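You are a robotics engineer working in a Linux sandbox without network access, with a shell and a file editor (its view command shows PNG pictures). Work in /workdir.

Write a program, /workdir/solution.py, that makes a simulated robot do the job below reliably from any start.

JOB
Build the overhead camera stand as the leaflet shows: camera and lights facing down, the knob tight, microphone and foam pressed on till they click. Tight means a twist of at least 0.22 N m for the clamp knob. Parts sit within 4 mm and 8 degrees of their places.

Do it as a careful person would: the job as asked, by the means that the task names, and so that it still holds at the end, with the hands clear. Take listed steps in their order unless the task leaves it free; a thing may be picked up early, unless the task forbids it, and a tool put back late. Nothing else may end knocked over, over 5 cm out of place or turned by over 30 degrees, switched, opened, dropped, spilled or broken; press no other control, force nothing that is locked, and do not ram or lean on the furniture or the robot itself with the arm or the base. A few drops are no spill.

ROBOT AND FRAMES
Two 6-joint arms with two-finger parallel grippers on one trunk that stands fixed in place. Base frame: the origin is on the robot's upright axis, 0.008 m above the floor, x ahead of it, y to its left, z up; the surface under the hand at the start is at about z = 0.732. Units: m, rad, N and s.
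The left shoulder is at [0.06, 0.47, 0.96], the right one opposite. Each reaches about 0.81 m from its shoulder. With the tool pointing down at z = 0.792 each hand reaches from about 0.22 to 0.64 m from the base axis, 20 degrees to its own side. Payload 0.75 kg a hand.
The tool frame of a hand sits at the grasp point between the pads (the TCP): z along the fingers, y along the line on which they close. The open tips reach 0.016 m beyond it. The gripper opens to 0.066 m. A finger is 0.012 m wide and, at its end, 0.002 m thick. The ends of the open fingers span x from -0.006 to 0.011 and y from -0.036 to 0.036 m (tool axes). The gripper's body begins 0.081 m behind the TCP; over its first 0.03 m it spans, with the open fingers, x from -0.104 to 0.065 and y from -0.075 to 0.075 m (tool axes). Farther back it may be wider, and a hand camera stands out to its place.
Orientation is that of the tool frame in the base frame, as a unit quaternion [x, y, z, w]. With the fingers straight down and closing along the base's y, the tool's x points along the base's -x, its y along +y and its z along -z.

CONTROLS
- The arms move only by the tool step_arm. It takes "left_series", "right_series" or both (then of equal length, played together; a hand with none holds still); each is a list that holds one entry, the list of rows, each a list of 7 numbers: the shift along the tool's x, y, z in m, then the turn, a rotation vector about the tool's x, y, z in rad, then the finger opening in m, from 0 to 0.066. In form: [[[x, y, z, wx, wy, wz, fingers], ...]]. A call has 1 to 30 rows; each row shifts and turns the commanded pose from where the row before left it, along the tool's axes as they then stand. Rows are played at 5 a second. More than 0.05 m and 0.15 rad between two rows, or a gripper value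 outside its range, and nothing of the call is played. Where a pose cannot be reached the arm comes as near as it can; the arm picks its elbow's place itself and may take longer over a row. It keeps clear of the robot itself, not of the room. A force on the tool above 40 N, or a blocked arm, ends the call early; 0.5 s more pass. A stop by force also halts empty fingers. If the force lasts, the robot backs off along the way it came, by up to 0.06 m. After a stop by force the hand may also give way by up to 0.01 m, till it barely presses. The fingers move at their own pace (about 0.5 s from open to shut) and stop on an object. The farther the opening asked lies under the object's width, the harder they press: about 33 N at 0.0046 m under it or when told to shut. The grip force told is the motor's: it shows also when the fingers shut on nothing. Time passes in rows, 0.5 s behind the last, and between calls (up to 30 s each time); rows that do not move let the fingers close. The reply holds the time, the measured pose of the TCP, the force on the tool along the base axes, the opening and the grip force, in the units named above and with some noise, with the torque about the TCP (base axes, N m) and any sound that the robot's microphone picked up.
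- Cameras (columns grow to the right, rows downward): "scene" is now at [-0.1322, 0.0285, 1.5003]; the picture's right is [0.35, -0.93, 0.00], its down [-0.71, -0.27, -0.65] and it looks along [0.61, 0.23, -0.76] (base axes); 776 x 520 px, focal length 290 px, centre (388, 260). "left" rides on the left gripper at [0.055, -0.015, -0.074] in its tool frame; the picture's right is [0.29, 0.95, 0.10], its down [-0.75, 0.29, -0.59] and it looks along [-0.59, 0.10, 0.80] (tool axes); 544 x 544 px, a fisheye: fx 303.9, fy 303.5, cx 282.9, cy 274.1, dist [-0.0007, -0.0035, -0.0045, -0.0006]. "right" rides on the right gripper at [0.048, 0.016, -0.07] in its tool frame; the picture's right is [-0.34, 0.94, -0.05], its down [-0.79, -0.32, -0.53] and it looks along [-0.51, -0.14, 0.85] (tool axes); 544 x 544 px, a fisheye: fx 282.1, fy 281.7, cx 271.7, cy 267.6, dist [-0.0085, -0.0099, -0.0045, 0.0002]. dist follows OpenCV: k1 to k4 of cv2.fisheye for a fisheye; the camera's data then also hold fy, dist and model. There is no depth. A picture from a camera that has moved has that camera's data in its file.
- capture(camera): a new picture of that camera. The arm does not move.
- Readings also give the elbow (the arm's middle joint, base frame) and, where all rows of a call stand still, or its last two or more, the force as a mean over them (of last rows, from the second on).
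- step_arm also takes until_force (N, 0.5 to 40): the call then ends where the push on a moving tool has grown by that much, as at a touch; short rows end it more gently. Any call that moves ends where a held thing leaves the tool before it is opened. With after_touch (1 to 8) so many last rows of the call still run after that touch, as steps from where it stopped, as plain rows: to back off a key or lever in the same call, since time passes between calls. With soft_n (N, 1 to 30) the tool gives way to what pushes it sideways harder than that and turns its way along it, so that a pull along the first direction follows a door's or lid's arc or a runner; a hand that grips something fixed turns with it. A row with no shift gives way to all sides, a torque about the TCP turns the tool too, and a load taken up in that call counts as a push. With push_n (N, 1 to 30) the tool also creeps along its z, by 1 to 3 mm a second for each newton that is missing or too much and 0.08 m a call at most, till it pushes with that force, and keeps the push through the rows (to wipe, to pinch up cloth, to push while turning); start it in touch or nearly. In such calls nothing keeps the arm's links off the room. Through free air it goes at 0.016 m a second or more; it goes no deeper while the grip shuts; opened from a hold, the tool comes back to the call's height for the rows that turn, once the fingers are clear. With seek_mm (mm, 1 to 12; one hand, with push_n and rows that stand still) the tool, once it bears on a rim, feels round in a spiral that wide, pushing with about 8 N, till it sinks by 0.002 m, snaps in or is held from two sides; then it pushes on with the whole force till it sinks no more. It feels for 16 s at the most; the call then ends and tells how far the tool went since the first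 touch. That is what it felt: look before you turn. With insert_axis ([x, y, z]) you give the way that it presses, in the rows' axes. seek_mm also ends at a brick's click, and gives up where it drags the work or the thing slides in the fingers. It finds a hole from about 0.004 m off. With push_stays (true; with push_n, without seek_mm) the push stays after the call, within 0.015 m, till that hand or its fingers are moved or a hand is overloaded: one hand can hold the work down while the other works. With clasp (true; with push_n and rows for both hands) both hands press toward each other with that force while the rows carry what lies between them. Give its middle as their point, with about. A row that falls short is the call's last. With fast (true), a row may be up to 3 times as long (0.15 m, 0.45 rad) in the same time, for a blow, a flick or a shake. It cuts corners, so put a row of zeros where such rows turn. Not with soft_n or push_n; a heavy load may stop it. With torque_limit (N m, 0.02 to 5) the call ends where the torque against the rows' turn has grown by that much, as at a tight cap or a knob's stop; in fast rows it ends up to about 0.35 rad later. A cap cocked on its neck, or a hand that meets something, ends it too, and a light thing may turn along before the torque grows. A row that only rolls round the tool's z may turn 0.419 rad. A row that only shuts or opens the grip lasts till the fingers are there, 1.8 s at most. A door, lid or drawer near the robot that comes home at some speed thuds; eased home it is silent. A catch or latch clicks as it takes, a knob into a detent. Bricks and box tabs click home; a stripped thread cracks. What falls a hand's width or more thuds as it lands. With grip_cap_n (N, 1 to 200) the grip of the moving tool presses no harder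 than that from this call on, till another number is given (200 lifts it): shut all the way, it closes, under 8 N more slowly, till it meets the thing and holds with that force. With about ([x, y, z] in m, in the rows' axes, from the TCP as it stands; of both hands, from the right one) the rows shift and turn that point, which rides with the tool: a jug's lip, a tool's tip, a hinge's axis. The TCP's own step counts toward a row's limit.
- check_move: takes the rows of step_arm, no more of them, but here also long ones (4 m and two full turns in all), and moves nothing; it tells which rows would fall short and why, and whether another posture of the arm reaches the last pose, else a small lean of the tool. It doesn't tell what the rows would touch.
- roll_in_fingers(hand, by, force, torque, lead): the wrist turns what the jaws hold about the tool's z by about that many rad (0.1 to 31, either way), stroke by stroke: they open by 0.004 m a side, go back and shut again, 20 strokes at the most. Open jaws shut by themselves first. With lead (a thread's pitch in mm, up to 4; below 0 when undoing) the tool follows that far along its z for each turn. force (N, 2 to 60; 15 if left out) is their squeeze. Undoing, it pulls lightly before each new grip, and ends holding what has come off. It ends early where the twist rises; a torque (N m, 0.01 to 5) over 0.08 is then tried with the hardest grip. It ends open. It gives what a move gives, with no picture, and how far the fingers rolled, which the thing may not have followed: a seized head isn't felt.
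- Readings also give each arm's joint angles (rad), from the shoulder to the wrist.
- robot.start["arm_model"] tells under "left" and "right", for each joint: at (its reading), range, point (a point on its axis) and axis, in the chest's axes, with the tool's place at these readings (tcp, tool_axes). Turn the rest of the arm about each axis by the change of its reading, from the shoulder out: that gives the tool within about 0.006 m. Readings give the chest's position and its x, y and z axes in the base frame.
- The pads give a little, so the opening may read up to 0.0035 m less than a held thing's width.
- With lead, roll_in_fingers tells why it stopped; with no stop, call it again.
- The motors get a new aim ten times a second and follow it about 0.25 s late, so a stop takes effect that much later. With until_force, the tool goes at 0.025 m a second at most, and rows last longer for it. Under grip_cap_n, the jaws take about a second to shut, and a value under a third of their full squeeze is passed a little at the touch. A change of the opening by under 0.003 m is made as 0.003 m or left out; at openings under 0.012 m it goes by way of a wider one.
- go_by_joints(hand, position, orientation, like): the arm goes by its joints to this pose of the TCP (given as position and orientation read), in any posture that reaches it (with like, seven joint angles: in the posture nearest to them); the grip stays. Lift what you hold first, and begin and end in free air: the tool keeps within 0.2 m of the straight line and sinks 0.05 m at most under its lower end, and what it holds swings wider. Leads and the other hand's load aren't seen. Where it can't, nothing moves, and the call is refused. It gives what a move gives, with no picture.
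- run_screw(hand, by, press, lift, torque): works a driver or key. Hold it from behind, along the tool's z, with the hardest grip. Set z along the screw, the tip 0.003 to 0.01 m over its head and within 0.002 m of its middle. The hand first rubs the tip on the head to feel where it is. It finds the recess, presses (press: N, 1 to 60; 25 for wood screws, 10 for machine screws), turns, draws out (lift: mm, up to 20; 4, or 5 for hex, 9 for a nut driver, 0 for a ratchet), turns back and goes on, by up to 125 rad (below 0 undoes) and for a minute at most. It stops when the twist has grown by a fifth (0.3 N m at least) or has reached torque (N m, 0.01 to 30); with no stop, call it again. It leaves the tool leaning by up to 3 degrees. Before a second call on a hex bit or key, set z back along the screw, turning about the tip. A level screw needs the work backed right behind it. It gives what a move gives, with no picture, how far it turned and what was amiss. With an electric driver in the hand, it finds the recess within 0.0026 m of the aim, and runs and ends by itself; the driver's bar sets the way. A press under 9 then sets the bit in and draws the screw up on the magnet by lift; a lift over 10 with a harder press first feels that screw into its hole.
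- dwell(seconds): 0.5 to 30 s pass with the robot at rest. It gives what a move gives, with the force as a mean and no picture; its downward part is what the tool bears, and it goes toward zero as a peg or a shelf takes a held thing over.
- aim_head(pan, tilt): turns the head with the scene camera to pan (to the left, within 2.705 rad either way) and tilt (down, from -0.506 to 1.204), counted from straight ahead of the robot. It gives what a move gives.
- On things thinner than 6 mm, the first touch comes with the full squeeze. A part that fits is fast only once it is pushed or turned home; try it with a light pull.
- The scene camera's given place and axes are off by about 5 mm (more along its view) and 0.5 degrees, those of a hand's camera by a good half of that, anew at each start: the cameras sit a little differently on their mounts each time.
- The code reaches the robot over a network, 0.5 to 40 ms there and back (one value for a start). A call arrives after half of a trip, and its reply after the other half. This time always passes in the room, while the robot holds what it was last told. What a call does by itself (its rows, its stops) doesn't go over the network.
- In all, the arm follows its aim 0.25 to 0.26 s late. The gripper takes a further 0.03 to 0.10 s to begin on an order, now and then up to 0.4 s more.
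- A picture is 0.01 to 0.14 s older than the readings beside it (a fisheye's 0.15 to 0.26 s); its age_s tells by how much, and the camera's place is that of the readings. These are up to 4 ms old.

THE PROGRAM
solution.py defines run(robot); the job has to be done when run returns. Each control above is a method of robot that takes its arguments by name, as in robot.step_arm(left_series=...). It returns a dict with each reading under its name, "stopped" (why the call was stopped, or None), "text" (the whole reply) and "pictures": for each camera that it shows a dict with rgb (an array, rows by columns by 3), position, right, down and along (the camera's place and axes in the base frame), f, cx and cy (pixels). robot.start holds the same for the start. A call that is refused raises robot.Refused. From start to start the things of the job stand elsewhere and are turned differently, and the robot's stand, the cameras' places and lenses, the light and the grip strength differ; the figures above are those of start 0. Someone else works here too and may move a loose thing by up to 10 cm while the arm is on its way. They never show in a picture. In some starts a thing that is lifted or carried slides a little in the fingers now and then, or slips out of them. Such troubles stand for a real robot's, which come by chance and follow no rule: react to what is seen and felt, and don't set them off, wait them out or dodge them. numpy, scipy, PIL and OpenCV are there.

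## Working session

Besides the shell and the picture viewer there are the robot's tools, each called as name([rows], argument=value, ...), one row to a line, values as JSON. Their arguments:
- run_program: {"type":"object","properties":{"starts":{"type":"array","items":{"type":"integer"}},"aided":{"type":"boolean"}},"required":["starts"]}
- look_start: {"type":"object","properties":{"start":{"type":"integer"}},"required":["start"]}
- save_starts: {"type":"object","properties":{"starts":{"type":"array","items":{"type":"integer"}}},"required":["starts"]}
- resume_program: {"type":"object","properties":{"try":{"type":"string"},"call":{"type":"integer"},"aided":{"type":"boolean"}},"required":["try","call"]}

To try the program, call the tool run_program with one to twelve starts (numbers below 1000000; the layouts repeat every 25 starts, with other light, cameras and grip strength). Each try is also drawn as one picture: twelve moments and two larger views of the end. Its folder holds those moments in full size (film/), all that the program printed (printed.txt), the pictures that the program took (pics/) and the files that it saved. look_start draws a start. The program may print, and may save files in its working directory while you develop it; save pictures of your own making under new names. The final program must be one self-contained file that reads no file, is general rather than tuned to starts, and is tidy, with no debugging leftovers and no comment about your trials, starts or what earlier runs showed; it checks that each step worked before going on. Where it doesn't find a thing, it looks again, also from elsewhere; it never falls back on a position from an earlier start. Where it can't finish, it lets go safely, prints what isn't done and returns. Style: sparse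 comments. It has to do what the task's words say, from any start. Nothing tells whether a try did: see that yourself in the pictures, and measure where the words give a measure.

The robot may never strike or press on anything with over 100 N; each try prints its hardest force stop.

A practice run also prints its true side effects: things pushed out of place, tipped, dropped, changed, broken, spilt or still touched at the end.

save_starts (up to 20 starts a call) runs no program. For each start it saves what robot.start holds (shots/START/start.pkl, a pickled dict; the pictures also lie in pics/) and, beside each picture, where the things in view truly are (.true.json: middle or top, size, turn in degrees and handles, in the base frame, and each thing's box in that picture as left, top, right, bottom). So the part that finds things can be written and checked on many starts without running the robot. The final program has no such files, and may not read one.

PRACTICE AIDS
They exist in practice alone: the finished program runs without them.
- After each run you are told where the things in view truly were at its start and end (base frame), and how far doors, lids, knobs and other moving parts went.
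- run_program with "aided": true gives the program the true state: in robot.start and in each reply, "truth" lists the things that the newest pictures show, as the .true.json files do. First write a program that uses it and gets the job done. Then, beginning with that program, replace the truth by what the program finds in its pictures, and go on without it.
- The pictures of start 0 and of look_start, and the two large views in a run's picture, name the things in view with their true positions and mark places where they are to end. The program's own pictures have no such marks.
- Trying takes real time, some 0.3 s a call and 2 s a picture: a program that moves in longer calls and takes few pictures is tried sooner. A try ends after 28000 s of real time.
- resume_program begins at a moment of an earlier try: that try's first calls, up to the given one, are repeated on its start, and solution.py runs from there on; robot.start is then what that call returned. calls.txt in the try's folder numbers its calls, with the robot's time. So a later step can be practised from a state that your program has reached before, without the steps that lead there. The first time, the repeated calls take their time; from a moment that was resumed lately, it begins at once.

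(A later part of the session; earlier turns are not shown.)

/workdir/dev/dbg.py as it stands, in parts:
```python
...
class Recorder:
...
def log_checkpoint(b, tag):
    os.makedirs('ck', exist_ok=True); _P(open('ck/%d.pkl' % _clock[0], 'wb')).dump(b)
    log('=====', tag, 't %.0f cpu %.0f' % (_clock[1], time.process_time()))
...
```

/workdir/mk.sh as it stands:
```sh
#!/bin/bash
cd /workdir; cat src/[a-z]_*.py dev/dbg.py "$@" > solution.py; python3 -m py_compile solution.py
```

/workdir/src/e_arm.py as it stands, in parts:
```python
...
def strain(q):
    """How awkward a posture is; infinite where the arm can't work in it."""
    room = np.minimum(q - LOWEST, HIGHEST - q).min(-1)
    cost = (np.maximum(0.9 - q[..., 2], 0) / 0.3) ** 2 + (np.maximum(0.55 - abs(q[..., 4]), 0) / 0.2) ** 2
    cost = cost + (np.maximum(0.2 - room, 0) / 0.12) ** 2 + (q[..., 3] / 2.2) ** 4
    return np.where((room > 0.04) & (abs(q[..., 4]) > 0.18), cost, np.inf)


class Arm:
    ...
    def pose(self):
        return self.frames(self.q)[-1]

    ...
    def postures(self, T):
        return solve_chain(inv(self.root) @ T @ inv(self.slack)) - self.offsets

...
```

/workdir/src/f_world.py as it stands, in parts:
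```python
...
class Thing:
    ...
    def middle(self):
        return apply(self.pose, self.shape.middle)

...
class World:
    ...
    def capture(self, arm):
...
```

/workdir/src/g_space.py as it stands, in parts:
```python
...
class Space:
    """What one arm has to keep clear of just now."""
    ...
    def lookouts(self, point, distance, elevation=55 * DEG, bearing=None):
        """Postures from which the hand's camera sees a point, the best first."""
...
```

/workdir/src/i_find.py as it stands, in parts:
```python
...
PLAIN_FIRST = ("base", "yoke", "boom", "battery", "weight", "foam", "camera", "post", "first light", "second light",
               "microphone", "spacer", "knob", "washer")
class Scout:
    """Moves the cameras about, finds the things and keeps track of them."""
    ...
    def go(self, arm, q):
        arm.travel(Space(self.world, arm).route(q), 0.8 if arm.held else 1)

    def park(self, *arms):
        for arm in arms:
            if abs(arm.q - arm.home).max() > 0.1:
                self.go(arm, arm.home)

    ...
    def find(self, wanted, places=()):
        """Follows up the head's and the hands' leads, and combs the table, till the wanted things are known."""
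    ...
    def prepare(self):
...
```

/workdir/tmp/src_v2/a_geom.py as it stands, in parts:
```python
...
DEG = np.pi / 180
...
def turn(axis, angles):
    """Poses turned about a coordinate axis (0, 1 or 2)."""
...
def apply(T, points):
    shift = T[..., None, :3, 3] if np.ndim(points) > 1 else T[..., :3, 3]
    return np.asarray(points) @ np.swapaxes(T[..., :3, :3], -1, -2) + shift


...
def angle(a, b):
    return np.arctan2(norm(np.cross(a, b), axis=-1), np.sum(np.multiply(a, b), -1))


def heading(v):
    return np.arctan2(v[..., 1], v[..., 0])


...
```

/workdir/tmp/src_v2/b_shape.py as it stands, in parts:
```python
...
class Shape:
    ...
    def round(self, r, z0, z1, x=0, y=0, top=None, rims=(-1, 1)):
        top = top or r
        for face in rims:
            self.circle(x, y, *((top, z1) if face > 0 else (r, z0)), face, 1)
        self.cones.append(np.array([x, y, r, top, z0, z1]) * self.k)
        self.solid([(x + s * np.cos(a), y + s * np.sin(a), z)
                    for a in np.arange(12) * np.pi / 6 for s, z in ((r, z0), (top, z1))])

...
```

```bash
cd /workdir && cat src/i_find.py src/j_build.py dev/dbg.py
```

```text
# ---------------------------------------------------------------- finding things

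CELL, ABOVE_TABLE = 0.003, 0.018
CHART = np.stack(np.meshgrid(np.arange(0.17, 0.9, CELL), np.arange(-0.72, 0.72, CELL), 0), -1)[:, :, 0]


def chart_of(world, view):
    """The view's colours as seen from above, without the known things; the last layer is what isn't bare table."""
    P = apply(inv(view.pose), CHART.reshape(-1, 3) + (world.table_height + ABOVE_TABLE) * Z).reshape(CHART.shape)
    uv = view.project(P)
    seen = view.inside(uv) & (P[..., 2] > 0)
    chart = np.dstack([view.sample(uv, tint.copy(), cv2.INTER_LINEAR) * seen for tint in np.moveaxis(view.tints, 2, 0)])
    world.obscure(view, None)
    covered = np.zeros(seen.shape, np.uint8)
    covered[::2, ::2] = cv2.dilate(chart.max(2), np.ones((3, 3)))[::2, ::2] > 0.15
    covered[covered > 0] = np.concatenate([hidden(view.blockers, np.zeros(3), some, 1.5 * MM)
                                           for some in np.array_split(P[covered > 0], 30)])
    chart *= 1 - cv2.dilate(covered, np.ones((3, 3)))[..., None]
    return np.dstack([chart, chart.sum(2).clip(0, 1) + 0.6 * ~seen]).astype(np.float32)


def hints(world, chart, thing, most=3):
    """Places where the chart has a patch of the thing's colours and size, the likeliest first."""
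    shape, R = thing.shape, thing.rests[0]
    layers = [chart[..., colour].copy() for colour in thing.kind.colours]
    half = int(shape.radius / CELL) + 5
    best = np.zeros(chart.shape[:2], np.float32)
    for S in spins(24 if shape.radius > 0.05 else 3):
        figure = np.zeros((2 * half + 1,) * 2, np.float32)
        for piece in shape.corners:
            outline = ((piece - shape.middle) @ (S[:2, :3] @ R).T / CELL + half).round().astype(np.int32)
            cv2.fillConvexPoly(figure, cv2.convexHull(outline), 1)
        rim = cv2.dilate(figure, np.ones((11, 11))) - cv2.dilate(figure, np.ones((5, 5)))
        shares = np.array([cv2.filter2D(layer, -1, figure / figure.sum()) for layer in layers])
        around = cv2.filter2D(0.7 * sum(layers) + 0.8 * chart[..., -1], -1, rim / rim.sum())
        best = np.maximum(best, np.minimum(shares.sum(0), 0.2 + 4 * shares.min(0)) - around)
    found = []
    while len(found) < most and best.max() > 0.12:
        row, column = divmod(best.argmax(), best.shape[1])
        found.append((best.max(), CHART[row, column] + (world.table_height + ABOVE_TABLE) * Z))
        cv2.circle(best, (int(column), int(row)), half - 3, 0, -1)
    return found


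def lying(thing, point):
    """The ways in which a thing may lie around a point."""
    count = 60 if thing.shape.radius > 0.05 else 24
    for R in thing.rests:
        alike = (thing.kind.sides or count) if abs(R[2, 2]) > 0.999 else 1
        yield from thing.around(point, spins(count)[:count // alike, :3, :3] @ R)


def search(world, view, thing, seeds, reach, doubt=doubt_of(6 * MM, 0.2)):
    """The best match near any of the seed poses, which may be off to the side by reach."""
    world.obscure(view, thing)
    shape, seeds, up = thing.shape, inv(view.pose) @ np.array(list(seeds)), view.pose[2, :3]
    pixel = norm(apply(seeds[0], shape.middle)) / view.focal[0]
    blur = 2 if shape.radius > 45 * pixel and reach > 0.01 and view.lens is not None else 1
    A = adjoint(pose(p=shape.middle))

    def slide(M):
        match = view.slide(shape, M, int(min(reach / pixel, 100)), blur)
        before, after = apply(M, shape.middle), apply(match.M, shape.middle)
        if unit(after) @ up < -0.45:
            match.M = moved(match.M, after * (before @ up / (after @ up) - 1))
        return match

    def refine(starts):
        matches = [view.fit(shape, M, M, A @ doubt @ A.T, reaches) for M in starts for reaches in ((4, 3, 2), (9, 6, 3, 2))]
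        for match in matches:
            match.score *= min(1, 1.8 * match.count / (1 + len(shape.seen_from(inv(match.M)[:3, 3]))))
        return max(matches, key=lambda match: match.score)

    slid = sorted(map(slide, seeds), key=lambda match: -match.score)
    best = refine([seeds[0]] + [match.M for match in slid[:5]])
    if 0.25 < best.score < 0.7 and doubt[3, 3] > 0.01:
        middle = apply(best.M, shape.middle)
        best = refine([best.M] + [turned(best.M, rot(0.4 * axis), middle) for axis in spins(6)[:, :3, 0]])
    return best


LEVEL = doubt_of([0.015, 0.015, 0.02], [0.002, 0.002, 0.1])
PLAIN_FIRST = ("base", "yoke", "boom", "battery", "weight", "foam", "camera", "post", "first light", "second light",
               "microphone", "spacer", "knob", "washer")


class Scout:
    """Moves the cameras about, finds the things and keeps track of them."""

    def __init__(self, robot):
        self.robot, self.arms = robot, [Arm(robot, "left", 1), Arm(robot, "right", -1)]
        self.things = {name: Thing(name, kind) for name, kind in KIT.items()}
        self.board, self.leaflet, self.base = (self.things[name] for name in ("board", "leaflet", "base"))
        self.world = World(robot, self.arms, list(self.things.values()))

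    def other(self, arm):
        return self.arms[arm is self.arms[0]]

    def go(self, arm, q):
        arm.travel(Space(self.world, arm).route(q), 0.8 if arm.held else 1)

    def park(self, *arms):
        for arm in arms:
            if abs(arm.q - arm.home).max() > 0.1:
                self.go(arm, arm.home)

    def look(self, point, distance, arms=None, **how):
        """A picture of a point by the nearest hand that can see it."""
        for arm in arms or sorted(self.arms, key=lambda arm: (bool(arm.held), -arm.side * point[1])):
            self.park(self.other(arm))
            for q in itertools.islice(Space(self.world, arm).lookouts(point, distance, **how), 1):
                self.go(arm, q)
                if not arm.held and arm.opening < WIDEST:
                    arm.set_fingers(WIDEST)
                return self.world.capture(arm)
        raise Trouble("no hand can look there")

    def track(self, view, thing):
        """Refines a thing's pose and tells whether the view shows it where it was thought to be."""
        match = self.world.match(view, thing)
        good = match.count >= 10 and match.score > 0.42 and match.surprise < 60
        log_match(self.world, view, thing, match, "track", good)
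        if good:
            self.world.absorb(view, thing, match)
        return good

    def adopt(self, view, thing, match, parent=None, doubt=doubt_of(0.01, 0.2)):
        match.M[:3, 3] *= self.world.scale / self.world.drawn_scale
        self.world.put(thing, view.pose @ match.M, doubt, parent)
        self.world.absorb(view, thing, match)

    def recognise(self, view, thing, point, reach, seeds=(), least=0.55):
        """Tries to find the thing lying near a point."""
        doubt = LEVEL if thing is self.base else doubt_of(6 * MM, 0.2)
        match = search(self.world, view, thing, [*seeds, *lying(thing, point)], reach, doubt)
        foot = apply(view.pose @ match.M, thing.shape.points)[:, 2].min() - self.world.table_height
        good = match.score > least and (foot > -0.012 and (foot < 0.04 or seeds) or thing is self.base)
        log_match(self.world, view, thing, match, "recognise foot %.0f" % (foot / MM), good)
        if good:
            self.adopt(view, thing, match, doubt=doubt)
        return good

    def scan(self, view):
        """Takes in what a view shows, and returns leads to the missing things: strength, place and thing."""
        world, eye, leads = self.world, view.pose[:3, 3], []
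        for thing in sorted(world.things, key=lambda thing: thing is not self.base):
            if thing.known and thing.parent is None and thing is not self.leaflet and view.lens is not None:
                if norm(thing.middle - eye) < 0.27 + 1.5 * thing.shape.radius:
                    world.loosen(thing, doubt_of([0.3 * MM, 0.3 * MM, 0.1 * MM], [3e-4, 3e-4, 0.002]))
                    self.track(view, thing)
        missing = [self.things[name] for name in PLAIN_FIRST if self.things[name].local is None]
        chart = chart_of(world, view) if missing else None
        for thing in missing:
            for strength, point in hints(world, chart, thing):
                strength *= self.credit(eye, point)
                if strength > 0.3 and not thing.known and norm(point - eye) < 0.3 + 2 * thing.shape.radius:
                    self.recognise(view, thing, point, 0.02)
                leads.append((strength, point, thing))
        return leads

    def credit(self, eye, point):
        """How likely a patch of colour is a missing part rather than the leaflet, the room or a known one."""
        if any(depth_in(placed(thing.shape.solids, thing.pose), point[None] - 4 * MM * Z)[0] > -4 * MM
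               for thing in self.world.things if thing.known and thing.kind.seat):
            return 0
        on_leaflet = hidden(placed(self.leaflet.shape.solids, self.leaflet.pose), eye, point[None], 0.025)[0]
        off_board = -depth_in(placed(self.board.shape.solids, self.board.pose), point[None])[0]
        return (0.4 if on_leaflet else 1) * (0.4 if off_board > 0.09 else 1)

    def find(self, wanted, places=()):
        """Follows up the head's and the hands' leads, and combs the table, till the wanted things are known."""
        leads = self.scan(self.world.capture(self.world.head)) + [(2, point, wanted[0]) for point in places]
        for strength, xs, ys in ((0.42, (-0.27, 0, 0.27), (0.02,)), (0.3, (-0.4, -0.14, 0.14, 0.4), (-0.13, 0.16))):
            leads += [(strength, apply(self.board.pose, (x, y, 0.01)), None) for x in xs for y in ys]
        visited = []
        while not all(thing.known for thing in wanted):
            leads = [(strength, point, thing) for strength, point, thing in leads
                     if (thing is None or thing in wanted and not thing.known) and strength > 0.1
                     and all(norm(point - place) > 0.04 for place in visited)]
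            if not leads or len(visited) > 32:
                raise Trouble("can't find the " + ", ".join(thing.name for thing in wanted if not thing.known))
            point = max(leads, key=lambda lead: lead[0] - 0.4 * norm(lead[1] - (visited or [lead[1]])[-1]))[1]
            visited.append(point)
            log("lead", point, [(round(float(l[0]), 2), l[2] and l[2].name) for l in leads if l[1] is point])
            try:
                leads += self.scan(self.look(point, 0.23, elevation=65 * DEG))
            except Trouble:
                continue

    def calibrate(self, arm):
        """Learns the errors of an arm and its camera from the fingers and from three views of the base."""
        world, base = self.world, self.base
        world.sight_fingers(world.capture(arm))
        outward, good = heading(base.middle - arm.shoulder[:3, 3]), 0
        for distance, elevation, side in ((0.28, 55, 0), (0.2, 40, 0.6), (0.22, 70, -0.8), (0.24, 45, -0.4), (0.3, 75, 0.4)):
            view = self.look(base.middle, distance, [arm], elevation=elevation * DEG, bearing=outward + side)
            good += self.track(view, base) or self.recognise(view, base, base.middle, 0.11, [base.pose], 0.5)
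            if good == 3:
                return view.balance(view.spots(base.shape, inv(view.pose) @ base.pose)[0])
        raise Trouble(f"the {arm.name} camera doesn't show the base")

    def prepare(self):
        world, base = self.world, self.base
        for arm in self.arms:
            arm.resync()
            arm.travel([arm.home])
        for pan, tilt in ((0, 0.9), (0.2, 0.8), (-0.2, 1.0)):
            view = world.aim_head(pan, tilt)
            view.balance(view.project(apply(inv(view.pose), [(0.1, y, 0.74) for y in np.linspace(-0.3, 0.3, 25)])))
            if any(self.recognise(view, base, point + 0.025 * Z, 0.03, least=0.48)
                   for _, point in hints(world, chart_of(world, view), base, 5)):
                break
        else:
            raise Trouble("can't find the base")
        world.put(base, base.pose, LEVEL)
        for arm in self.arms:
            world.table_height = base.pose[2, 3] - 8 * MM
            self.calibrate(arm)
        self.track(view, base)
        view.balance(view.spots(base.shape, inv(view.pose) @ base.pose)[0])
        self.furnish(view)
        log("prepared: scale", world.scale, "table", world.table_height, [a.offsets * 1000 for a in self.arms], [a.white for a in self.arms])
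        self.park(*self.arms)

    def furnish(self, view):
        """Finds the leaflet and the board in the head's picture."""
        world, eye, (x, y, _) = self.world, view.pose[:3, 3], self.base.middle
        world.table_height = z = self.base.pose[2, 3] - 8 * MM * world.scale
        seeds = [moved(turn(2, yaw * DEG), [0.7, 0, z + up]) for yaw in range(-114, -65, 8) for up in (-0.03, 0, 0.03)]
        T = view.pose @ search(world, view, self.leaflet, seeds, 0.3, doubt_of(0.04, [0.003, 0.003, 0.1])).M
        self.leaflet.size = np.clip((z - eye[2]) / (T[2, 3] - eye[2]), 0.85, 1.15)
        world.redraw()
        world.put(self.leaflet, moved(T, (self.leaflet.size - 1) * (T[:3, 3] - eye)), LEVEL)
        flat = doubt_of([0.008, 0.008, 0.5 * MM], [0.001, 0.001, 0.02])
        seeds = [moved(turn(2, yaw * DEG), [x + 0.05, y, self.base.pose[2, 3]]) for yaw in np.arange(-108, -71, 1.5)]
        world.put(self.board, view.pose @ search(world, view, self.board, seeds, 0.13, flat).M, flat)
        log_view(view, [self.board, self.leaflet, self.base], "furnish")


# ---------------------------------------------------------------- building

STEPS = [["post"], ["yoke"], ["spacer"], ["boom"], ["washer"], ["knob"],
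         ["battery", "first light", "second light", "weight", "camera"], ["microphone"], ["foam"]]
PROBES = np.vstack([np.zeros((2, 3)), spins(6)[[0, 2, 4, 1, 3, 5], :3, 0], 2 * spins(12)[1::2, :3, 0]]) * MM
THREAD = 1.25 * MM / (2 * np.pi)
TIGHT = 0.4


class Builder(Scout):
    def __init__(self, robot):
        super().__init__(robot)
        self.knob, self.clicked, self.unconfirmed = self.things["knob"], set(), set()

    def carrier(self, thing):
        return self.things[thing.kind.seat[0]]

    def seat(self, thing):
        return self.carrier(thing).pose @ pose(p=np.array(thing.kind.seat[1:]) * self.world.scale * MM)

    def stand(self):
        return [thing for thing in self.world.things if thing.known and thing.rides_on(self.base)]

    def misfit(self, thing):
        """How far a part is beside its seat, above it and turned against it."""
        D = inv(self.seat(thing)) @ thing.pose @ thing.twins
        turns = norm(rotvec(D[:, :3, :3]), axis=1) if thing.kind.keyed else angle(D[:, :3, 2], Z)
        D = D[turns.argmin()]
        return norm(D[:2, 3]), D[2, 3], turns.min()

    def seated(self, thing):
        aside, above, askew = self.misfit(thing)
        log("  misfit", thing.name, "%.1f %.1f %.1f" % (aside / MM, above / MM, askew / DEG))
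        return aside < 3 * MM and -4 * MM < above < (10 if thing is self.knob else 2.6) * MM and askew < 6.5 * DEG

    def engaged(self, thing):
        """How far the part has to rise to be clear of its seat."""
        aside, above, _ = self.misfit(thing)
        return max(0, thing.kind.heights[0] * self.world.scale - above) if aside < 0.015 and above > -0.01 else 0

    def goals(self, thing):
        rise, _, drop = thing.kind.heights * self.world.scale
        return [Place(thing, self.seat(thing) @ S, rise, drop) for S in spins(24)[:4 if thing is self.knob else 1]]

    def stops(self, thing):
        """Free places on the base and the board where a part can be put down and gripped anew."""
        space, places = Space(self.world, None, [thing], alone=True), []
        on_base = np.array([(x, y, 12) for x in (-60, 0, 60) for y in (-75, -120)]) * self.world.scale * MM
        on_board = [(x, y, 0) for x in np.arange(-0.3, 0.31, 0.02) for y in np.linspace(-0.115, 0.115, 11)]
        spots = np.vstack([apply(self.base.pose, on_base), apply(self.board.pose, on_board)])
        spots = spots[space.clearance(spots[:, None] + 0.025 * Z, 0) > 0.022]
        costs = (4 * norm(spots[:, :2] - [0.38, 0], axis=1) - 12 * space.clearance(spots[:, None] + 0.06 * Z, 0)
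                 - 8 * space.clearance(spots[:, None] + 0.15 * Z, 0) + 1.5)
        corners = load_balls(thing, np.eye(4))[:, :3]
        for R in thing.rests if (thing.pose @ thing.twins)[:, 2, 2].max() < 0.8 else [max(thing.rests, key=lambda R: R[2, 2])]:
            count = 1 if abs(R[2, 2]) > 0.99 and not thing.kind.sides else 9
            for T in thing.around(np.zeros(3), spins(count)[:, :3, :3] @ R) if R[2, 2] > -0.5 or len(thing.rests) == 1 else ():
                T = moved(T, spots - apply(T, thing.shape.points)[:, 2].min() * Z)
                outline = apply(T, corners[::1 + len(corners) // 60])
                outline[..., 2] = spots[:, 2:] + 0.012
                open_costs = np.where(space.clearance(outline, 0) > 0.0105, costs, np.inf)
                for _ in range(4 if count > 1 else 16):
                    i = open_costs.argmin()
                    if np.isfinite(open_costs[i]):
                        places.append(Place(thing, T[i], cost=costs[i]))
                    open_costs[norm(spots - spots[i], axis=1) < (0.12 if count > 1 else 0.055)] = np.inf
        return places

    def plan(self, thing):
        """The stances that bring a part from where it is to its seat."""
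        stops = []
        for rough, enough in ((False, 14), (False, 30), (True, np.inf)):
            planner = Planner(self.world, thing, self.goals(thing), stops, self.engaged(thing), rough)
            if planner.solve() < enough:
                log("plan", thing.name, [(s.arm.name, s.T[:3, 3], "lean %.0f" % (angle((s.T @ s.grasp.T)[:3, 2], -Z) / DEG), "w %.0f" % (s.grasp.width / MM), round(float(s.cost), 1)) for s in planner.stances])
                return planner.stances
            stops = stops or self.stops(thing)
        raise Trouble(f"no grasp brings the {thing.name} to its place")


# ---- development only
import pickle, time, os, sys
cv2.setNumThreads(1)
np.set_printoptions(suppress=True, linewidth=200, precision=3)
_n = [0]; _lf = []; _clock = [0, 0]
def _draw(v, items, size=400, crop=True):
    im = (255 * (v.image[..., ::-1].clip(0, 255) / 255.) ** .7).astype('u1')
    al = np.vstack(list(items) + [np.zeros((0, 2))])
    if crop and len(al): c = (al.min(0) + al.max(0)) / 2; r = (al.max(0) - al.min(0)).max() / 2 + 35
    else: c = np.array(im.shape[1::-1]) / 2; r = c.max()
    z = size / 2 / r
    im = cv2.warpAffine(im, np.array([[z, 0, size / 2 - z * c[0]], [0, z, size / 2 - z * c[1]]]), (size, size), flags=cv2.INTER_CUBIC)
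    for u in (al - c) * z + size / 2: cv2.circle(im, (int(u[0] * 16), int(u[1] * 16)), 8, (0, 255, 0), -1, cv2.LINE_AA, 4)
    return im
def _save(v, items, tag, **k):
    os.makedirs('dbg', exist_ok=True); _n[0] += 1
    im = _draw(v, items, **k); cv2.putText(im, '%d %s' % (_n[0], tag), (4, 16), 0, .55, (0, 255, 255), 1, cv2.LINE_AA)
    cv2.imwrite('dbg/%04d.jpg' % _n[0], im); return _n[0]
def _f(x):
    if isinstance(x, np.ndarray): return '[' + ' '.join(('%.3f' if abs(x).max() < 1.3 and len(x) < 4 else '%.1f') % y for y in x.ravel()) + ']'
    if isinstance(x, (list, tuple)): return '(' + ' '.join(map(_f, x)) + ')'
    return '%.4g' % x if isinstance(x, (float, np.floating)) else str(x)
def log(*a):
    if not _lf: _lf.append(open('log.txt', 'w'))
    print(_clock[0], *map(_f, a), file=_lf[0], flush=True)
def log_match(w, v, th, m, tag, good):
    if m.count < 6: return
    n = _save(v, [v.edges(th.shape, m.M)[1]], '%s %s %.2f' % (v.camera.name[0], th.name, m.score))
    log('    see', n, v.camera.name[0], th.name, tag, 'ok' if good else 'BAD', '%.2f n%d s%.0f' % (m.score, m.count, m.surprise),
        gap(inv(v.pose) @ th.pose @ pose(p=th.shape.middle), m.M @ pose(p=th.shape.middle)) * 1000 if th.known else '')
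def log_view(v, things, tag):
    v.blockers = []; log('    view', _save(v, [v.edges(t.shape, inv(v.pose) @ t.pose)[1] for t in things], tag, size=700), tag)
def log_arm(a, tag, *rest):
    log('  ', a.name[0], tag, *rest, 'F', a.force * 1.0, 'w %.1f' % (a.width * 1000), a.reply.get('heard', ''))
class Recorder:
    def __init__(s, robot):
        s._r = robot; s.start = robot.start; s.Refused = robot.Refused; s._f = open('rec.pkl', 'wb'); s._put('start', {}, robot.start)
    def _put(s, name, k, r):
        if isinstance(r, dict): r = dict(r, pictures={c: {a: b for a, b in p.items() if a != 'rgb'} for c, p in r.get('pictures', {}).items()})
        pickle.dump((name, k, r), s._f); s._f.flush()
    def __getattr__(s, name):
        def call(**k):
            _clock[0] += 1
            try: r = getattr(s._r, name)(**k)
            except s.Refused as e: s._put(name, k, str(e)); log('REFUSED', name, e); raise
            s._put(name, k, r); _clock[1] = r.get('time_s', _clock[1])
            if r.get('heard') or r.get('stopped'): log('EVENT', r.get('heard'), r.get('stopped'))
            for a in ('left', 'right'):
                if norm(r.get(a + '_wrist_force', 0)) > 18: log('FORCE', a, r[a + '_wrist_force'])
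            return r
        return call
class _P(pickle.Pickler):
    def persistent_id(s, o):
        if isinstance(o, Recorder): return 'robot'
        if isinstance(o, Kind): return 'K' + [n for n in KIT if KIT[n] is o][0]
        if isinstance(o, type) and globals().get(o.__name__) is o and o.__module__ == Kind.__module__: return 'C' + o.__name__
def log_checkpoint(b, tag):
    os.makedirs('ck', exist_ok=True); _P(open('ck/%d.pkl' % _clock[0], 'wb')).dump(b)
    log('=====', tag, 't %.0f cpu %.0f' % (_clock[1], time.process_time()))
def restore(path, robot):
    class U(pickle.Unpickler):
        def persistent_load(s, i): return robot if i == 'robot' else KIT[i[1:]] if i[0] == 'K' else globals()[i[1:]]
    b = U(open(path, 'rb')).load(); b.world.redraw(); _clock[0] = int(os.path.basename(path)[:-4]); return b
```

```bash
cd /workdir && cat dev/e3.py dev/e6.py dev/e8.py dev/plan25.py dev/p25.sh dev/replay.py dev/resume.py dev/lib.py dev/mont.py
```

```text
NAMES={'stand base':'base','post':'post','lamp yoke':'yoke','spacer block':'spacer','boom':'boom','washer':'washer','counterweight':'weight','camera':'camera','puck light':'puck','spare battery':'battery','clamp knob':'knob','microphone':'microphone','foam windshield':'foam'}
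class Lab:
    def __init__(s,robot):
        s.robot=robot;s.arms=s.L,s.R=[Arm(robot,'left',1),Arm(robot,'right',-1)]
        s.t={n:Thing(n,KIT[n.rstrip('2')]) for n in list(KIT)+['puck2']}
        s.w=World(robot,s.arms,list(s.t.values()))
        for a in s.arms: a.resync();a.travel([a.home])
        robot.aim_head(pan=0,tilt=.9)
        seen=set()
        for t in robot.capture(camera='scene')['truth']:
            n=NAMES.get(t['name'])
            if not n: continue
            if n in seen: n+='2'
            seen.add(n);th=s.t[n];R=rot(Z*t['yaw']*DEG);th.tilt=t['tilt']
            if n=='camera': R=R@rot(-Y*13*DEG)
            if t['tilt']>45: R=rot(X*np.pi/2)
            if n=='base': s.w.table_height=t['foot_top_z'][0]-.008
            s.w.put(th,pose(R,t['centre']-R@th.shape.middle),doubt_of(.004,.03))
    def see(s,v,*things,least=.4):
        out=[]
        for th in things:
            m=s.w.match(v,th);out.append(m)
            if m.count<6: log('  see',v.arm.name,th.name,'hidden');continue
            M=s.w.expect(v,th)[0]
            n=_save(v,[v.edges(th.shape,m.M)[1]],'%s %s %.2f'%(v.arm.name,th.name,m.score))
            log('  see',n,v.arm.name,th.name,'sc %.2f n %d sur %.0f'%(m.score,m.count,m.surprise),gap(M,m.M)*1000)
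            if m.score>least and m.surprise<60: s.w.absorb(v,th,m)
        return out
    def go(s,a,q,**k): a.travel(Space(s.w,a).route(q),**k)
    def look(s,a,p,d,**k):
        s.go(a,next(Space(s.w,a).lookouts(p,d,**k)));a.set_fingers(a.opening);return s.w.capture(a)
    def calibrate(s):
        b=s.t['base']
        for a in s.arms:
            m=s.w.sight_fingers(s.w.capture(a));log('fingers',m.score,gap(a.rated_mount,a.mount)*1000)
            o=heading(b.middle-a.shoulder[:3,3])
            for d,e,az in((.26,55,0),(.2,70,.7),(.2,35,.5),(.22,35,-.6),(.22,70,-.8),(.32,70,0)):
                s.see(s.look(a,b.middle,d,elevation=e*DEG,bearing=o+az),b)
            log(a.name,a.offsets*1000,s.w.scale);s.go(a,a.home)
    def truth(s,*names):
        for t in s.robot.capture(camera='scene')['truth']:
            if NAMES.get(t['name']) in names: log('  TRUTH',t['name'],t['centre'],t['yaw'],t['tilt'],t['foot_top_z'],'est',s.t[NAMES[t['name']]].middle.round(4).tolist())
    def state(s,a,tag,T=None):
        r=a.reply
        log(' ',tag,'t',r['time_s'],'z %.1f'%(a.pose[2,3]*1000),'' if T is None else a.error(T,np.zeros(3))*1000,'F',a.force,'w',a.width,r[a.name+'_grip_force'],[l for l in r['text'].split('\n') if not l.startswith(('time_s','left_','right_','chest','head')) and 'joints allow' not in l] or '')
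    def orient(s,th):
        a=s.L if th.middle[1]>0 else s.R
        v=s.look(a,th.middle,.2,elevation=70*DEG)
        if th.tilt>45:
            s.w.expect(v,th);c=th.middle
            ms=[v.slide(th.shape,inv(v.pose)@pose(R,c-R@th.shape.middle),16) for R in[rot(Z*x)@rot(X*np.pi/2) for x in np.arange(0,6.28,.04 if th.name=='post' else .2)]]
            s.w.put(th,v.pose@max(ms,key=lambda m:m.score).M,doubt_of(.003,.04))
        s.see(v,th);return a
    def pick(s,th,st,force=200):
        a,g=st.arm,st.grasp;G=th.twins[st.twin]@g.T
        for o in s.arms:
            if o is not a and abs(o.q-o.home).max()>.1: s.go(o,o.home)
        log('pick',th.name,a.name,'q',st.q,'lean %.0f'%(angle((th.pose@G)[:3,2],-Z)/DEG),'cost %.1f'%st.cost)
        a.opening=WIDEST
        s.go(a,a.joints(th.pose@G@pose(p=-.05*Z),st.q));a.set_fingers(WIDEST);s.w.loosen(th,doubt_of(.002,.02));s.see(s.w.capture(a),th)
        a.opening=min(WIDEST,g.width+OPEN_BY)
        for back in(.03,.018):
            T=th.pose@G@pose(p=-back*Z);a.glide(T);s.state(a,'pre',T)
        s.see(s.w.capture(a),th)
        T=th.pose@G;a.glide(T);s.state(a,'at',T);ok=a.settle(T,.012*Z,.7*MM,1*MM,.015,4);s.state(a,'settled %s'%ok,T)
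        a.set_fingers(0,force);s.state(a,'closed %.1f'%(g.width*1000),T)
        s.w.put(th,th.pose,doubt_of(1.5*MM,.03),a)
        T=moved(a.pose,.025*Z);a.glide(T,free=th.name!='base');s.state(a,'lifted',T);s.see(s.w.capture(a),th);log('  in hand vs plan',gap(inv(G),th.local)*1000)
        return a
    def seat(s,th):
        n,p=th.kind.seat;par=s.t[n];T=par.pose@pose(p=np.array(p)*[-1 if th.name=='puck2' else 1,1,1]*s.w.scale*MM)
        return par,T
    def release(s,a,th,par,by=.010):
        a.follow(np.array([a.q,a.q]));T=th.pose if par is None else s.seat(th)[1];a.set_fingers(a.width+by);s.state(a,'opened');s.w.put(th,T,doubt_of(1.5*MM,.02),par)
        a.glide(a.pose@pose(p=-.03*Z));a.set_fingers(WIDEST)
    def mount(s,name,extra=0,keep=False):
        th=s.t[name];log('=====',name);s.orient(th);rise=th.kind.rise*s.w.scale*MM;par,T=s.seat(th);base=s.t['base']
        drop={'washer':.004}.get(name,0)
        z=base.pose[2,3]
        stops=[Place(th,pose(p=[*p,z])@S@pose(p=-th.shape.middle*[1,1,0])) for p in s.spots for S in spins({0:1,1:12}.get(th.kind.sides,5))]
        stops=[p for p in stops if Space(s.w,s.L,[th],True).clearance(apply(p.T,th.shape.edges[:,:3])+.012*Z,0)>.012]
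        while 1:
            plan=Planner(s.w,th,[Place(th,T,rise,drop)],stops).solve();log('plan',[(p.arm.name,p.T[:3,3],round(p.cost,1)) for p in plan]);a=s.pick(th,plan[0])
            if len(plan)==2: break
            st=Planner(s.w,th,[plan[1].place]).solve()[0];P=st.T@inv(th.local);s.go(a,a.joints(moved(P,.03*Z),st.q));a.glide(moved(P,.01*Z));a.glide(P);s.release(a,th,None);s.see(s.w.capture(a),th)
        st=Planner(s.w,th,[Place(th,T,rise,drop)]).solve()[0];th.local=th.local@inv(th.twins[st.twin]);s.w.put(th,th.pose,doubt_of(1*MM,.02),a)
        aim=lambda h:moved(s.seat(th)[1],h*par.pose[:3,2])@inv(th.local)
        log('seat q',st.q,'lean %.0f'%(angle(aim(0)[:3,2],-Z)/DEG),'cost %.1f'%st.cost)
        o=s.R if a is s.L else s.L
        stand=[t for t in s.t.values() if t.rides_on(base)]
        s.go(a,a.joints(aim(rise+HOVER),st.q));a.glide(aim(rise+.014));s.see(s.w.capture(a),th,*stand)
        s.see(s.look(o,s.seat(th)[1][:3,3]+rise*Z,.13,elevation=25*DEG),*stand,th)
        a.glide(aim(rise+.007));a.glide(aim(rise+.003));s.state(a,'near',aim(rise+.003));s.see(s.w.capture(a),th,*stand);s.see(s.w.capture(o),*stand,th)
        t0=a.reply['time_s'];ok=a.settle(aim(rise+.002),th.local[:3,3],.35*MM,1.5*MM,.01);s.state(a,'settled %s %.1fs'%(ok,a.reply['time_s']-t0),aim(rise+.002))
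        hs=[rise-.003,rise-.006]+list(np.arange(rise-.012,0,-.012))+[0,-.003]+[-.003-.003*(k+1) for k in range(extra)]
        for h in sorted(set(hs),reverse=True):
            if h<drop-.0031-extra*.005: break
            lag=a.error(aim(h),th.local[:3,3])
            a.glide(aim(h),.03,free=False);s.state(a,'h %.0f'%(h*1000),aim(h))
            if h>0 and a.error(aim(h),np.zeros(3))[2]<-.005: log('BLOCKED');break
        for t in(base,par,th): s.w.loosen(t,doubt_of(1*MM,.01))
        s.see(s.w.capture(o),*stand,th);s.truth('base',name)
        if keep: s.go(o,o.home);return a
        s.release(a,th,par);s.see(s.w.capture(o),*stand,th);s.see(s.w.capture(a),*stand,th);log('RESULT',name,gap(s.seat(th)[1],th.pose)*1000);s.truth('base',name)
        s.go(o,o.home);return a
def ktruth(s):
    t=[t for t in s.robot.capture(camera='scene')['truth'] if t['name']=='clamp knob']
    return {k:v for k,v in t[0].items() if k not in('name','size')} if t else None
def run(robot):
    robot=Recorder(Resume(robot,['013_start12','014_start12'],651));s=Lab(robot);s.calibrate();c=s.t['post'].middle
    s.spots=[c[:2]+[0,d] for d in(-.1,0)]+[s.t['boom'].middle[:2],s.t['base'].middle[:2]+[-.05,-.16]]
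    for n in('post','yoke','spacer','boom','washer'): s.mount(n)
    a=s.mount('knob',keep=True);k=s.t['knob'];post=s.t['post'];log('LIVE')
    a.follow(np.array([a.q,a.q]));T=k.pose@turn(2,30*DEG);a.set_fingers(.045);s.w.put(k,T,doubt_of(1.5*MM,[.02,.02,.1]),post)
    s.see(s.w.capture(a),k)
    def grip():
        G=[k.pose@S@moved(DOWN,(.0095+.016)*Z) for S in spins(6)]
        qs=[a.postures(g)[0] for g in G];i=np.argmin([q[5] if q[5]>-2.9 else 9 for q in qs]);return G[i],qs[i]
    for stroke in range(8):
        G,q=grip();a.glide(moved(a.pose,.004*Z));a.travel([a.joints(moved(G,.006*Z),q)]);a.glide(moved(G,.004*Z));s.w.loosen(k,doubt_of(1.5*MM,[.01,.01,.1]));s.see(s.w.capture(a),k,s.t['boom'])
        G=min((k.pose@S@moved(DOWN,(.0095+.016)*Z) for S in spins(6)),key=lambda g:norm(gap(g,G)[3:]))
        a.glide(G);a.settle(G,.012*Z,.7*MM,1*MM,.015,4);a.set_fingers(0);s.state(a,'closed',G);s.w.put(k,k.pose,doubt_of(1*MM,.02),a);log(a.q,ktruth(s));stop=False
        while a.q[5]<2.6:
            G=G@turn(2,.4);a.glide(moved(G,-.002*Z),.06,free=False);s.state(a,'turn',G);tq=a.reply[a.name+'_ft_torque'];log('      q5 %.3f lag %.3f'%(a.q[5],a.command[5]-a.q[5]),'T',tq,ktruth(s))
            if abs(tq[2])>.33: stop=True;break
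        a.follow(np.array([a.q,a.q]));T=k.pose;a.set_fingers(.045);s.w.put(k,T,doubt_of(1.5*MM,[.02,.02,.1]),post);s.see(s.w.capture(a),k)
        if stop: break
    a.glide(moved(a.pose,.05*Z))
    log('LIVE2');n=0
    for stroke in range(8):
        out=heading(k.middle-a.shoulder[:3,3]);c=k.pose[:3,3]
        at=lambda az,up=0:pose(p=c+(.0135+up)*Z)@turn(2,out+az)@turn(1,-30*DEG)@DOWN@pose(p=np.array([-3.5,0,-12])*MM)
        if stroke==0: s.go(a,a.postures(at(.8,.03))[0]);a.glide(at(.8,.01))
        else:
            for az in(-.4,0,.4,.8): a.glide(at(az,.006),.1)
        s.w.loosen(k,doubt_of(1.5*MM,[.01,.01,.1]));s.see(s.w.capture(a),k);c=k.pose[:3,3];a.glide(at(.8));a.settle(at(.8),.012*Z,.7*MM,1*MM,.015,4);a.set_fingers(0);s.w.put(k,k.pose,doubt_of(1*MM,.02),a);log(ktruth(s))
        for az in np.arange(.7,-.81,-.1):
            a.glide(at(az),.06,free=False);tq=a.reply[a.name+'_ft_torque'];s.state(a,'turn %.1f T %s'%(az,tq),at(az))
            if abs(tq[2])>.2 or n:
                n+=1
                if n%2: log(ktruth(s))
        a.follow(np.array([a.q,a.q]));T=k.pose;a.set_fingers(.045);s.w.put(k,T,doubt_of(1.5*MM,[.02,.02,.1]),post);log(ktruth(s))
        if n>12: break
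    a.glide(a.pose@pose(p=-.04*Z))
    for name in('battery','puck','puck2','camera','weight','microphone','foam'):
      try:
        for o in s.arms: s.go(o,o.home)
        th=s.t[name];t=min((t for t in robot.capture(camera='scene')['truth'] if NAMES.get(t['name'])==name.rstrip('2')),key=lambda t:norm(t['centre']-th.middle),default=None)
        if t: s.w.put(th,moved(th.pose,t['centre']-th.middle),doubt_of(.005,.03))
        s.mount(name,extra=5*(name in('microphone','foam')))
      except Trouble as e:
        log('TROUBLE',e)
        for o in s.arms:
            if o.held: s.release(o,o.held,None)
def run(robot):
    robot=Recorder(robot);s=Scout(robot);L,R=s.arms;V=[]
    for a in s.arms: a.resync();a.travel([a.home])
    s.world.aim_head(0,.75)
    # left hand held level across the head's view
    for roll in(0,90,180):
        v=s.world.capture(s.world.head);C=v.pose
        T=C@pose(np.c_[[0,1,0],[0,0,1],[1,0,0]],[.07,0,.42])@turn(2,(roll-20*0)*DEG)
        q=L.postures(T);q=q[strain(q).argmin()];log(q);L.travel([np.clip(q,LOWEST,HIGHEST)]);L.set_fingers(.04)
        V.append((s.world.capture(s.world.head),L.pose))
    pickle.dump([(v.image,v.pose,v.focal,v.centre,T) for v,T in V],open('v.pkl','wb'))
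    T=pose(np.c_[[0,0,1],[1,0,0],[0,1,0]],[.36,-.02,1.1])
    L.travel([L.home]);V=[]
    for roll in(0,90):
        q=R.postures(T@turn(2,roll*DEG));R.travel([q[strain(q).argmin()]])
        p=apply(R.pose,[-.015,0,-.11])
        for b in(0,-.3):
            q=next(Space(s.world,L).lookouts(p,.2,elevation=0,bearing=b));s.go(L,q);v=s.world.capture(L);V.append((v.image,v.pose,v.focal,v.centre,R.pose,v.lens))
        s.go(L,L.home)
    pickle.dump(V,open('w.pkl','wb'))
    robot.aim_head(pan=2.5,tilt=-.4)
exec(open('/workdir/dev/data.py').read())
def truth_builder(st):
    class R: start=pickle.load(open('/workdir/shots/%d/start.pkl'%st,'rb'))
    b=Builder(R);w=b.world;tr={}
    for c in('scene','left','right'):
        for t in json.load(open('/workdir/shots/%d/pics/000_%s.true.json'%(st,c)))['things']:
            n=NAMES.get(t['name'],t['name'])
            if n=='first light' and n in tr and norm(np.subtract(tr[n]['centre'],t['centre']))>.01: n='second light'
            tr[n]=t
    tr.setdefault('camera stand board',dict(centre=np.add(tr['post']['centre'],[-.07,0,0]),yaw=-90,tilt=0));byaw=tr['camera stand board']['yaw']
    w.scale=tr['base']['size'][0]/.2;w.redraw();z=tr['base']['foot_top_z'][0];w.table_height=z-.008
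    for n,t in tr.items():
        n={'camera stand leaflet':'leaflet','camera stand board':'board'}.get(n,n)
        if n not in b.things: continue
        th=b.things[n];R=rot(Z*t['yaw']*DEG)
        if n in('camera','yoke'): R=R@[r for r in th.rests if r[2,2]>.9][0]
        if t['tilt']>45: R=R@rot(X*t['tilt']*DEG)
        if n=='post': R=rot(Z*(byaw+90)*DEG)@rot(X*90*DEG)
        T=th.around(np.array(t['centre']),R)
        if n=='board': T[2,3]=z
        else: T[2,3]+=t['foot_top_z'][0]-apply(T,th.shape.points)[:,2].min()*(n!='base')-T[2,3]*(n=='base')
        w.put(th,T,LEVEL)
    if not b.things['washer'].known: w.put(b.things['washer'],b.board.pose@pose(p=np.array([-235,-30,7])*w.scale*MM),LEVEL)
    for a in b.arms: a.q=a.home
    return b
if __name__=='__main__':
  for st in eval(sys.argv[1]):
    b=truth_builder(st);r=[];t0=time.time()
    for n in sum(STEPS,[]):
        th=b.things[n]
        if th.known and (len(sys.argv)<3 or n in sys.argv[2:]):
            try: P=b.plan(th);(len(P)>2 or max(s.cost for s in P)>6) and r.append(n[:3]+' '+','.join('%s%.0f:%.0f'%(s.arm.name[0]+'~'*(not s.grasp.firm),angle((s.T@s.grasp.T)[:3,2],-Z)/DEG,s.cost) for s in P))
            except Trouble:
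                p=Planner(b.world,th,b.goals(th));o=[]
                for k in(0,-1):
                    for a in b.arms:
                        H=[h for h,(x,g) in enumerate(p.holds) if x is a and np.isfinite(p.best[k,h])]
                        o.append('%d/%d'%(sum(np.isfinite(p.places[k].crowding(p.spaces[a],p.holds[h][1],np.flatnonzero(np.isfinite(p.tables[k][h]).any(1)))).any() for h in H),len(H)))
                r.append(n.upper()+' goal %s %s start %s %s'%tuple(o))
        b.world.put(th,b.seat(th),LEVEL,b.carrier(th))
    print(st,'yaw %.0f'%(heading(b.base.pose[:3,0])/DEG),b.base.pose[:2,3],' | '.join(r),'%.0fs'%(time.time()-t0),flush=True)
cd /workdir;(python3 dev/plan25.py "range(0,25,2)" "$@" > tmp/p0.txt 2>&1 &  python3 dev/plan25.py "range(1,25,2)" "$@" > tmp/p1.txt 2>&1; wait); sort -n tmp/p0.txt tmp/p1.txt
import os
os.environ['OPENBLAS_NUM_THREADS']='1'
import sys,pickle,glob,cv2,numpy as np,traceback
def load(d):
    out=[];f=open(d+'/rec.pkl','rb')
    while 1:
        try: out.append(pickle.load(f))
        except Exception: return out
class End(BaseException): pass
class Replay:
    class Refused(Exception): pass
    def __init__(s,d,stop=1e9,dirs=None):
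        s.d=d;s.rec=load(d);s.i=0;s.stop=stop;s.pics={c:[f for x in dirs or [d] for f in sorted(glob.glob(x+'/pics/*_%s.png'%c),key=lambda f:int(os.path.basename(f).split('_')[0]))] for c in('left','right','scene')};s.start=s._next('start')
    def _next(s,name):
        if s.i>=min(len(s.rec),s.stop) or s.rec[s.i][0]!=name: raise End('call %d %s'%(s.i,name))
        _,k,r=s.rec[s.i];s.i+=1
        if isinstance(r,str): raise s.Refused(r)
        return dict(r,pictures={c:dict(p,rgb=cv2.imread(s.pics[c].pop(0))[...,::-1].copy()) for c,p in r['pictures'].items()})
    def __getattr__(s,name): return lambda **k:s._next(name)
def replay(name,code=None,stop=1e9):
    d=sorted(glob.glob('/workdir/runs/'+name))[-1];os.makedirs('/workdir/runs/replay',exist_ok=True);os.chdir('/workdir/runs/replay')
    f=code or d+'/solution.py';G={};exec(compile(open(f).read(),f,'exec'),G);F={}
    try: G['run'](Replay(d,stop))
    except BaseException as e:
        print(repr(e))
        for fr,_ in traceback.walk_tb(e.__traceback__): F[fr.f_code.co_name]=fr.f_locals
    return G,F
import sys
class Resume:
    def __init__(s,robot,name,n):
        sys.path.insert(0,'/workdir/dev');import replay
        s._p=replay.Replay('/workdir/runs/'+name[-1],dirs=['/workdir/runs/'+x for x in name]);s._p.Refused=robot.Refused;s._r=robot;s._n=n;s.start=s._p.start;s.Refused=robot.Refused
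    def __getattr__(s,name): return getattr(s._p if s._p.i<=s._n else s._r,name)
import os
os.environ['OPENBLAS_NUM_THREADS']='1'
import glob,pickle,sys,json,time
exec(compile(''.join(open(f).read() for f in sorted(glob.glob('/workdir/src/[a-z]_*.py'))),'src','exec'))
np.set_printoptions(suppress=True,linewidth=200,precision=2);cv2.setNumThreads(1)
def log(*a): pass
def log_match(*a): pass
def log_view(*a): pass
def plot(series,name='/workdir/tmp/a.png',w=1400,h=160,cols=1):
    ims=[]
    for tag,x,*ys in series:
        im=np.full((h,w//cols,3),255,'u1');x=np.asarray(x,float);al=np.concatenate(ys);lo,hi=np.nanpercentile(al,[0.3,99.7]);hi+=1e-9
        f=lambda y:h-6-(np.asarray(y)-lo)/(hi-lo)*(h-22)
        if lo<0<hi: cv2.line(im,(0,int(f(0))),(w,int(f(0))),(200,200,200))
        for y,c in zip(ys,((200,0,0),(0,0,220),(0,150,0),(0,150,200))):
            for u,v in zip((x-x.min())/np.ptp(x)*(w//cols-8)+4,f(y)):
                if np.isfinite(v): cv2.circle(im,(int(u),int(v)),1,c,-1)
        cv2.putText(im,'%s y %.3g..%.3g x %.4g..%.4g'%(tag,lo,hi,x.min(),x.max()),(4,12),0,.4,(0,0,0));im[-1]=0;im[:,-1]=0;ims.append(im)
    while len(ims)%cols: ims.append(ims[0]*0)
    cv2.imwrite(name,np.vstack([np.hstack(ims[i:i+cols]) for i in range(0,len(ims),cols)]))
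import sys,cv2,numpy as np,glob
d=glob.glob('/workdir/runs/'+sys.argv[1])[-1];size=int(sys.argv[2]);ims=[]
for a in sys.argv[3:]:
    r=[int(x) for x in a.split('-')]
    for n in range(r[0],r[-1]+1): ims.append(cv2.resize(cv2.imread(d+'/dbg/%04d.jpg'%n),(size,size),interpolation=cv2.INTER_AREA))
c=min(len(ims),1500//size)
while len(ims)%c: ims.append(ims[0]*0)
cv2.imwrite('/workdir/tmp/a.png',np.vstack([np.hstack(ims[i:i+c]) for i in range(0,len(ims),c)]))
```

```bash
cd /workdir && ls runs/017_start18 runs/017_start18/pics runs/017_start18/film; cat runs/017_start18/calls.txt | head -40; cat dev/data.py | head -60
```

```text
runs/017_start18:
calls.txt
film
film.png
log.txt
pics
printed.txt
rec.pkl
solution.py

runs/017_start18/film:
00_0s.png
01_0s.png
02_7s.png
03_7s.png
04_9s.png
05_9s.png
06_9s.png
07_9s.png
08_14s.png
09_14s.png
10_14s.png
11_14s.png

runs/017_start18/pics:
000_left.json
000_left.png
000_right.json
000_right.png
000_scene.json
000_scene.png
009_scene.json
009_scene.png
010_scene.json
010_scene.png
1 0.8 s go_by_joints
2 2.5 s step_arm
3 3.2 s go_by_joints
4 3.9 s go_by_joints
5 7.0 s step_arm
6 7.7 s go_by_joints
7 9.0 s aim_head
8 9.0 s capture
9 9.0 s capture
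10 13.6 s step_arm
11 14.3 s go_by_joints
exec(open('/workdir/dev/lib.py').read())
NAMES={'stand base':'base','post':'post','lamp yoke':'yoke','spacer block':'spacer','boom':'boom','washer':'washer','counterweight':'weight','camera':'camera','puck light':'first light','spare battery':'battery','clamp knob':'knob','microphone':'microphone','foam windshield':'foam'}
STARTS=[1,7,10,11,14,22,23,24,30,34]
def raw(st): return pickle.load(open('/workdir/runs/016_start%d/views.pkl'%st,'rb'))
def mont(ims,size,name='/workdir/tmp/a.png',tags=None,W=1500):
    ims=[cv2.resize(np.ascontiguousarray(i),size,interpolation=cv2.INTER_AREA) for i in ims];c=min(len(ims),W//size[0])
    for i,t in zip(ims,tags or []): cv2.putText(i,str(t),(3,13),0,.42,(255,255,0),1,cv2.LINE_AA)
    while len(ims)%c: ims.append(ims[0]*0)
    cv2.imwrite(name,np.vstack([np.hstack(ims[i:i+c]) for i in range(0,len(ims),c)])[...,::-1])
class FakeRobot:
    def __init__(s,st): s.start=pickle.load(open('/workdir/runs/016_start%d/rec.pkl'%st,'rb'))[2]
def setup(st):
    d=raw(st);r=FakeRobot(st);arms={n:Arm(r,n,k) for n,k in(('left',1),('right',-1))}
    T={n:Thing(n,KIT[n]) for n in KIT};w=World(r,list(arms.values()),list(T.values()));w.scale=d['scale'];w.redraw()
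    for n,a in arms.items(): a.__dict__.update(d['arms'][n]);a.q=a.home
    w.P[:49,:49]=d['P'][:49,:49];w.put(T['base'],d['base'],doubt_of(.001,.003));w.table_height=d['base'][2,3]-.008
    V=[]
    for v in d['views']:
        a=arms[v['arm']];a.q=v['q'];a.width=v['width'];x=View(v['picture'],a);x.tag={'puck':'first light','puck2':'second light'}.get(v['tag'],v['tag']);x.rgb=v['picture']['rgb'];V.append(x);a.q=a.home
    tr={}
    for t in d['truth']:
        n=NAMES.get(t['name'],t['name']);tr['second light' if n in tr else n]=t
    sys.path.insert(0,'/workdir/dev');import replay
    for _,_,x in replay.load('/workdir/runs/016_start%d'%st):
        for t in x.get('truth',[]):
            if t['name'] not in NAMES: tr[t['name']]=t
    off=T['base'].middle-tr['base']['centre']-1.2*MM*Z
    for t in tr.values():
        if 'centre' in t: t['at']=t['centre']+off
    w.head.mount=camera_pose(d['scene']);sc=View(d['scene'],w.head);sc.rgb=d['scene']['rgb']
    for c,v in((w.head,sc),*[(v.camera,v) for v in V if v.tag=='cal'][::3]):
        x=v.sample(v.spots(T['base'].shape,inv(v.pose)@T['base'].pose)[0][None])[0];c.white=np.median(x/x.mean(1,keepdims=True),0)
    return w,T,V,sc,tr
def crop(v,items,size=150,pad=14):
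    al=np.vstack(items);c=(al.min(0)+al.max(0))/2;r=np.ptp(al,axis=0).max()/2+pad;z=size/2/r
    im=cv2.warpAffine((255*(v.rgb/255.)**.75).astype('u1'),np.array([[z,0,size/2-z*c[0]],[0,z,size/2-z*c[1]]]),(size,size),flags=cv2.INTER_CUBIC)
    for u in (al-c)*z+size/2: cv2.circle(im,(int(u[0]*16),int(u[1]*16)),4,(0,255,0),-1,cv2.LINE_AA,4)
    return im
def furnish(w,T,tr):
    t=tr['camera stand leaflet'];l=T['leaflet'];l.size=t['size'][0]/.427/w.scale;w.redraw();R=rot(Z*t['yaw']*DEG);w.put(l,l.around(t['at'],R),doubt_of(.005,.01))
    t=tr['camera stand board'];l=T['board'];w.put(l,pose(rot(Z*t['yaw']*DEG),[*t['at'][:2],T['base'].pose[2,3]]),doubt_of(.003,.01))
def furnish(w,T,sc):
    b=T['base'];w.absorb(sc,b,w.match(sc,b));z=w.table_height
    l=T['leaflet'];m=search(w,sc,l,[moved(turn(2,a*DEG),[x,0,z]) for a in range(-114,-65,8) for x in(.64,.7,.76)],.3,doubt_of(.04,[.003,.003,.1]));P=sc.pose@m.M;eye=sc.pose[:3,3];k=(z-eye[2])/(P[2,3]-eye[2])
    P[:3,3]=eye+k*(P[:3,3]-eye);l.size=k;w.redraw();w.put(l,P,doubt_of(.005,.01))
    o=T['board'];m=search(w,sc,o,[moved(turn(2,a*DEG),[b.middle[0]+.05,b.middle[1],b.pose[2,3]]) for a in np.arange(-108,-71,1.5)],.1,doubt_of([.01,.01,.001],[.003,.003,.03]));w.put(o,sc.pose@m.M,doubt_of([.005,.005,.001],[.002,.002,.01]))
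```

```bash
cd /workdir && cat > dev/e8.py <<'E'
def run(robot):
    robot=Recorder(robot);s=Scout(robot);L,R=s.arms;V=[]
    s.prepare()
    s.find([s.things[n] for n in PLAIN_FIRST])
    for t in s.things.values(): print(t.name,t.middle.round(3),'%.0f %.0f'%(heading(t.pose[:3,0])/DEG,angle(t.pose[:3,2],Z)/DEG))
    log_checkpoint(s,'found')
    s.park(L,R)
    T=pose(np.c_[[0,0,1],[1,0,0],[0,1,0]],[.36,-.02,1.1])
    for roll in(0,90):
        q=R.postures(T@turn(2,roll*DEG));s.go(R,q[strain(q).argmin()])
        p=apply(R.pose,[-.015,0,-.11])
        for b in(-.3,-.9):
            q=next(Space(s.world,L).lookouts(p,.2,elevation=0,bearing=b));s.go(L,q);v=s.world.capture(L);V.append((v.image,v.pose,v.focal,v.centre,R.pose,v.lens))
        s.go(L,L.home)
        v=s.world.capture(s.world.head);V.append((v.image,v.pose,v.focal,v.centre,R.pose,v.lens))
        pickle.dump(V,open('w.pkl','wb'))
E
./mk.sh dev/e8.py
```

```text
(no output)
```

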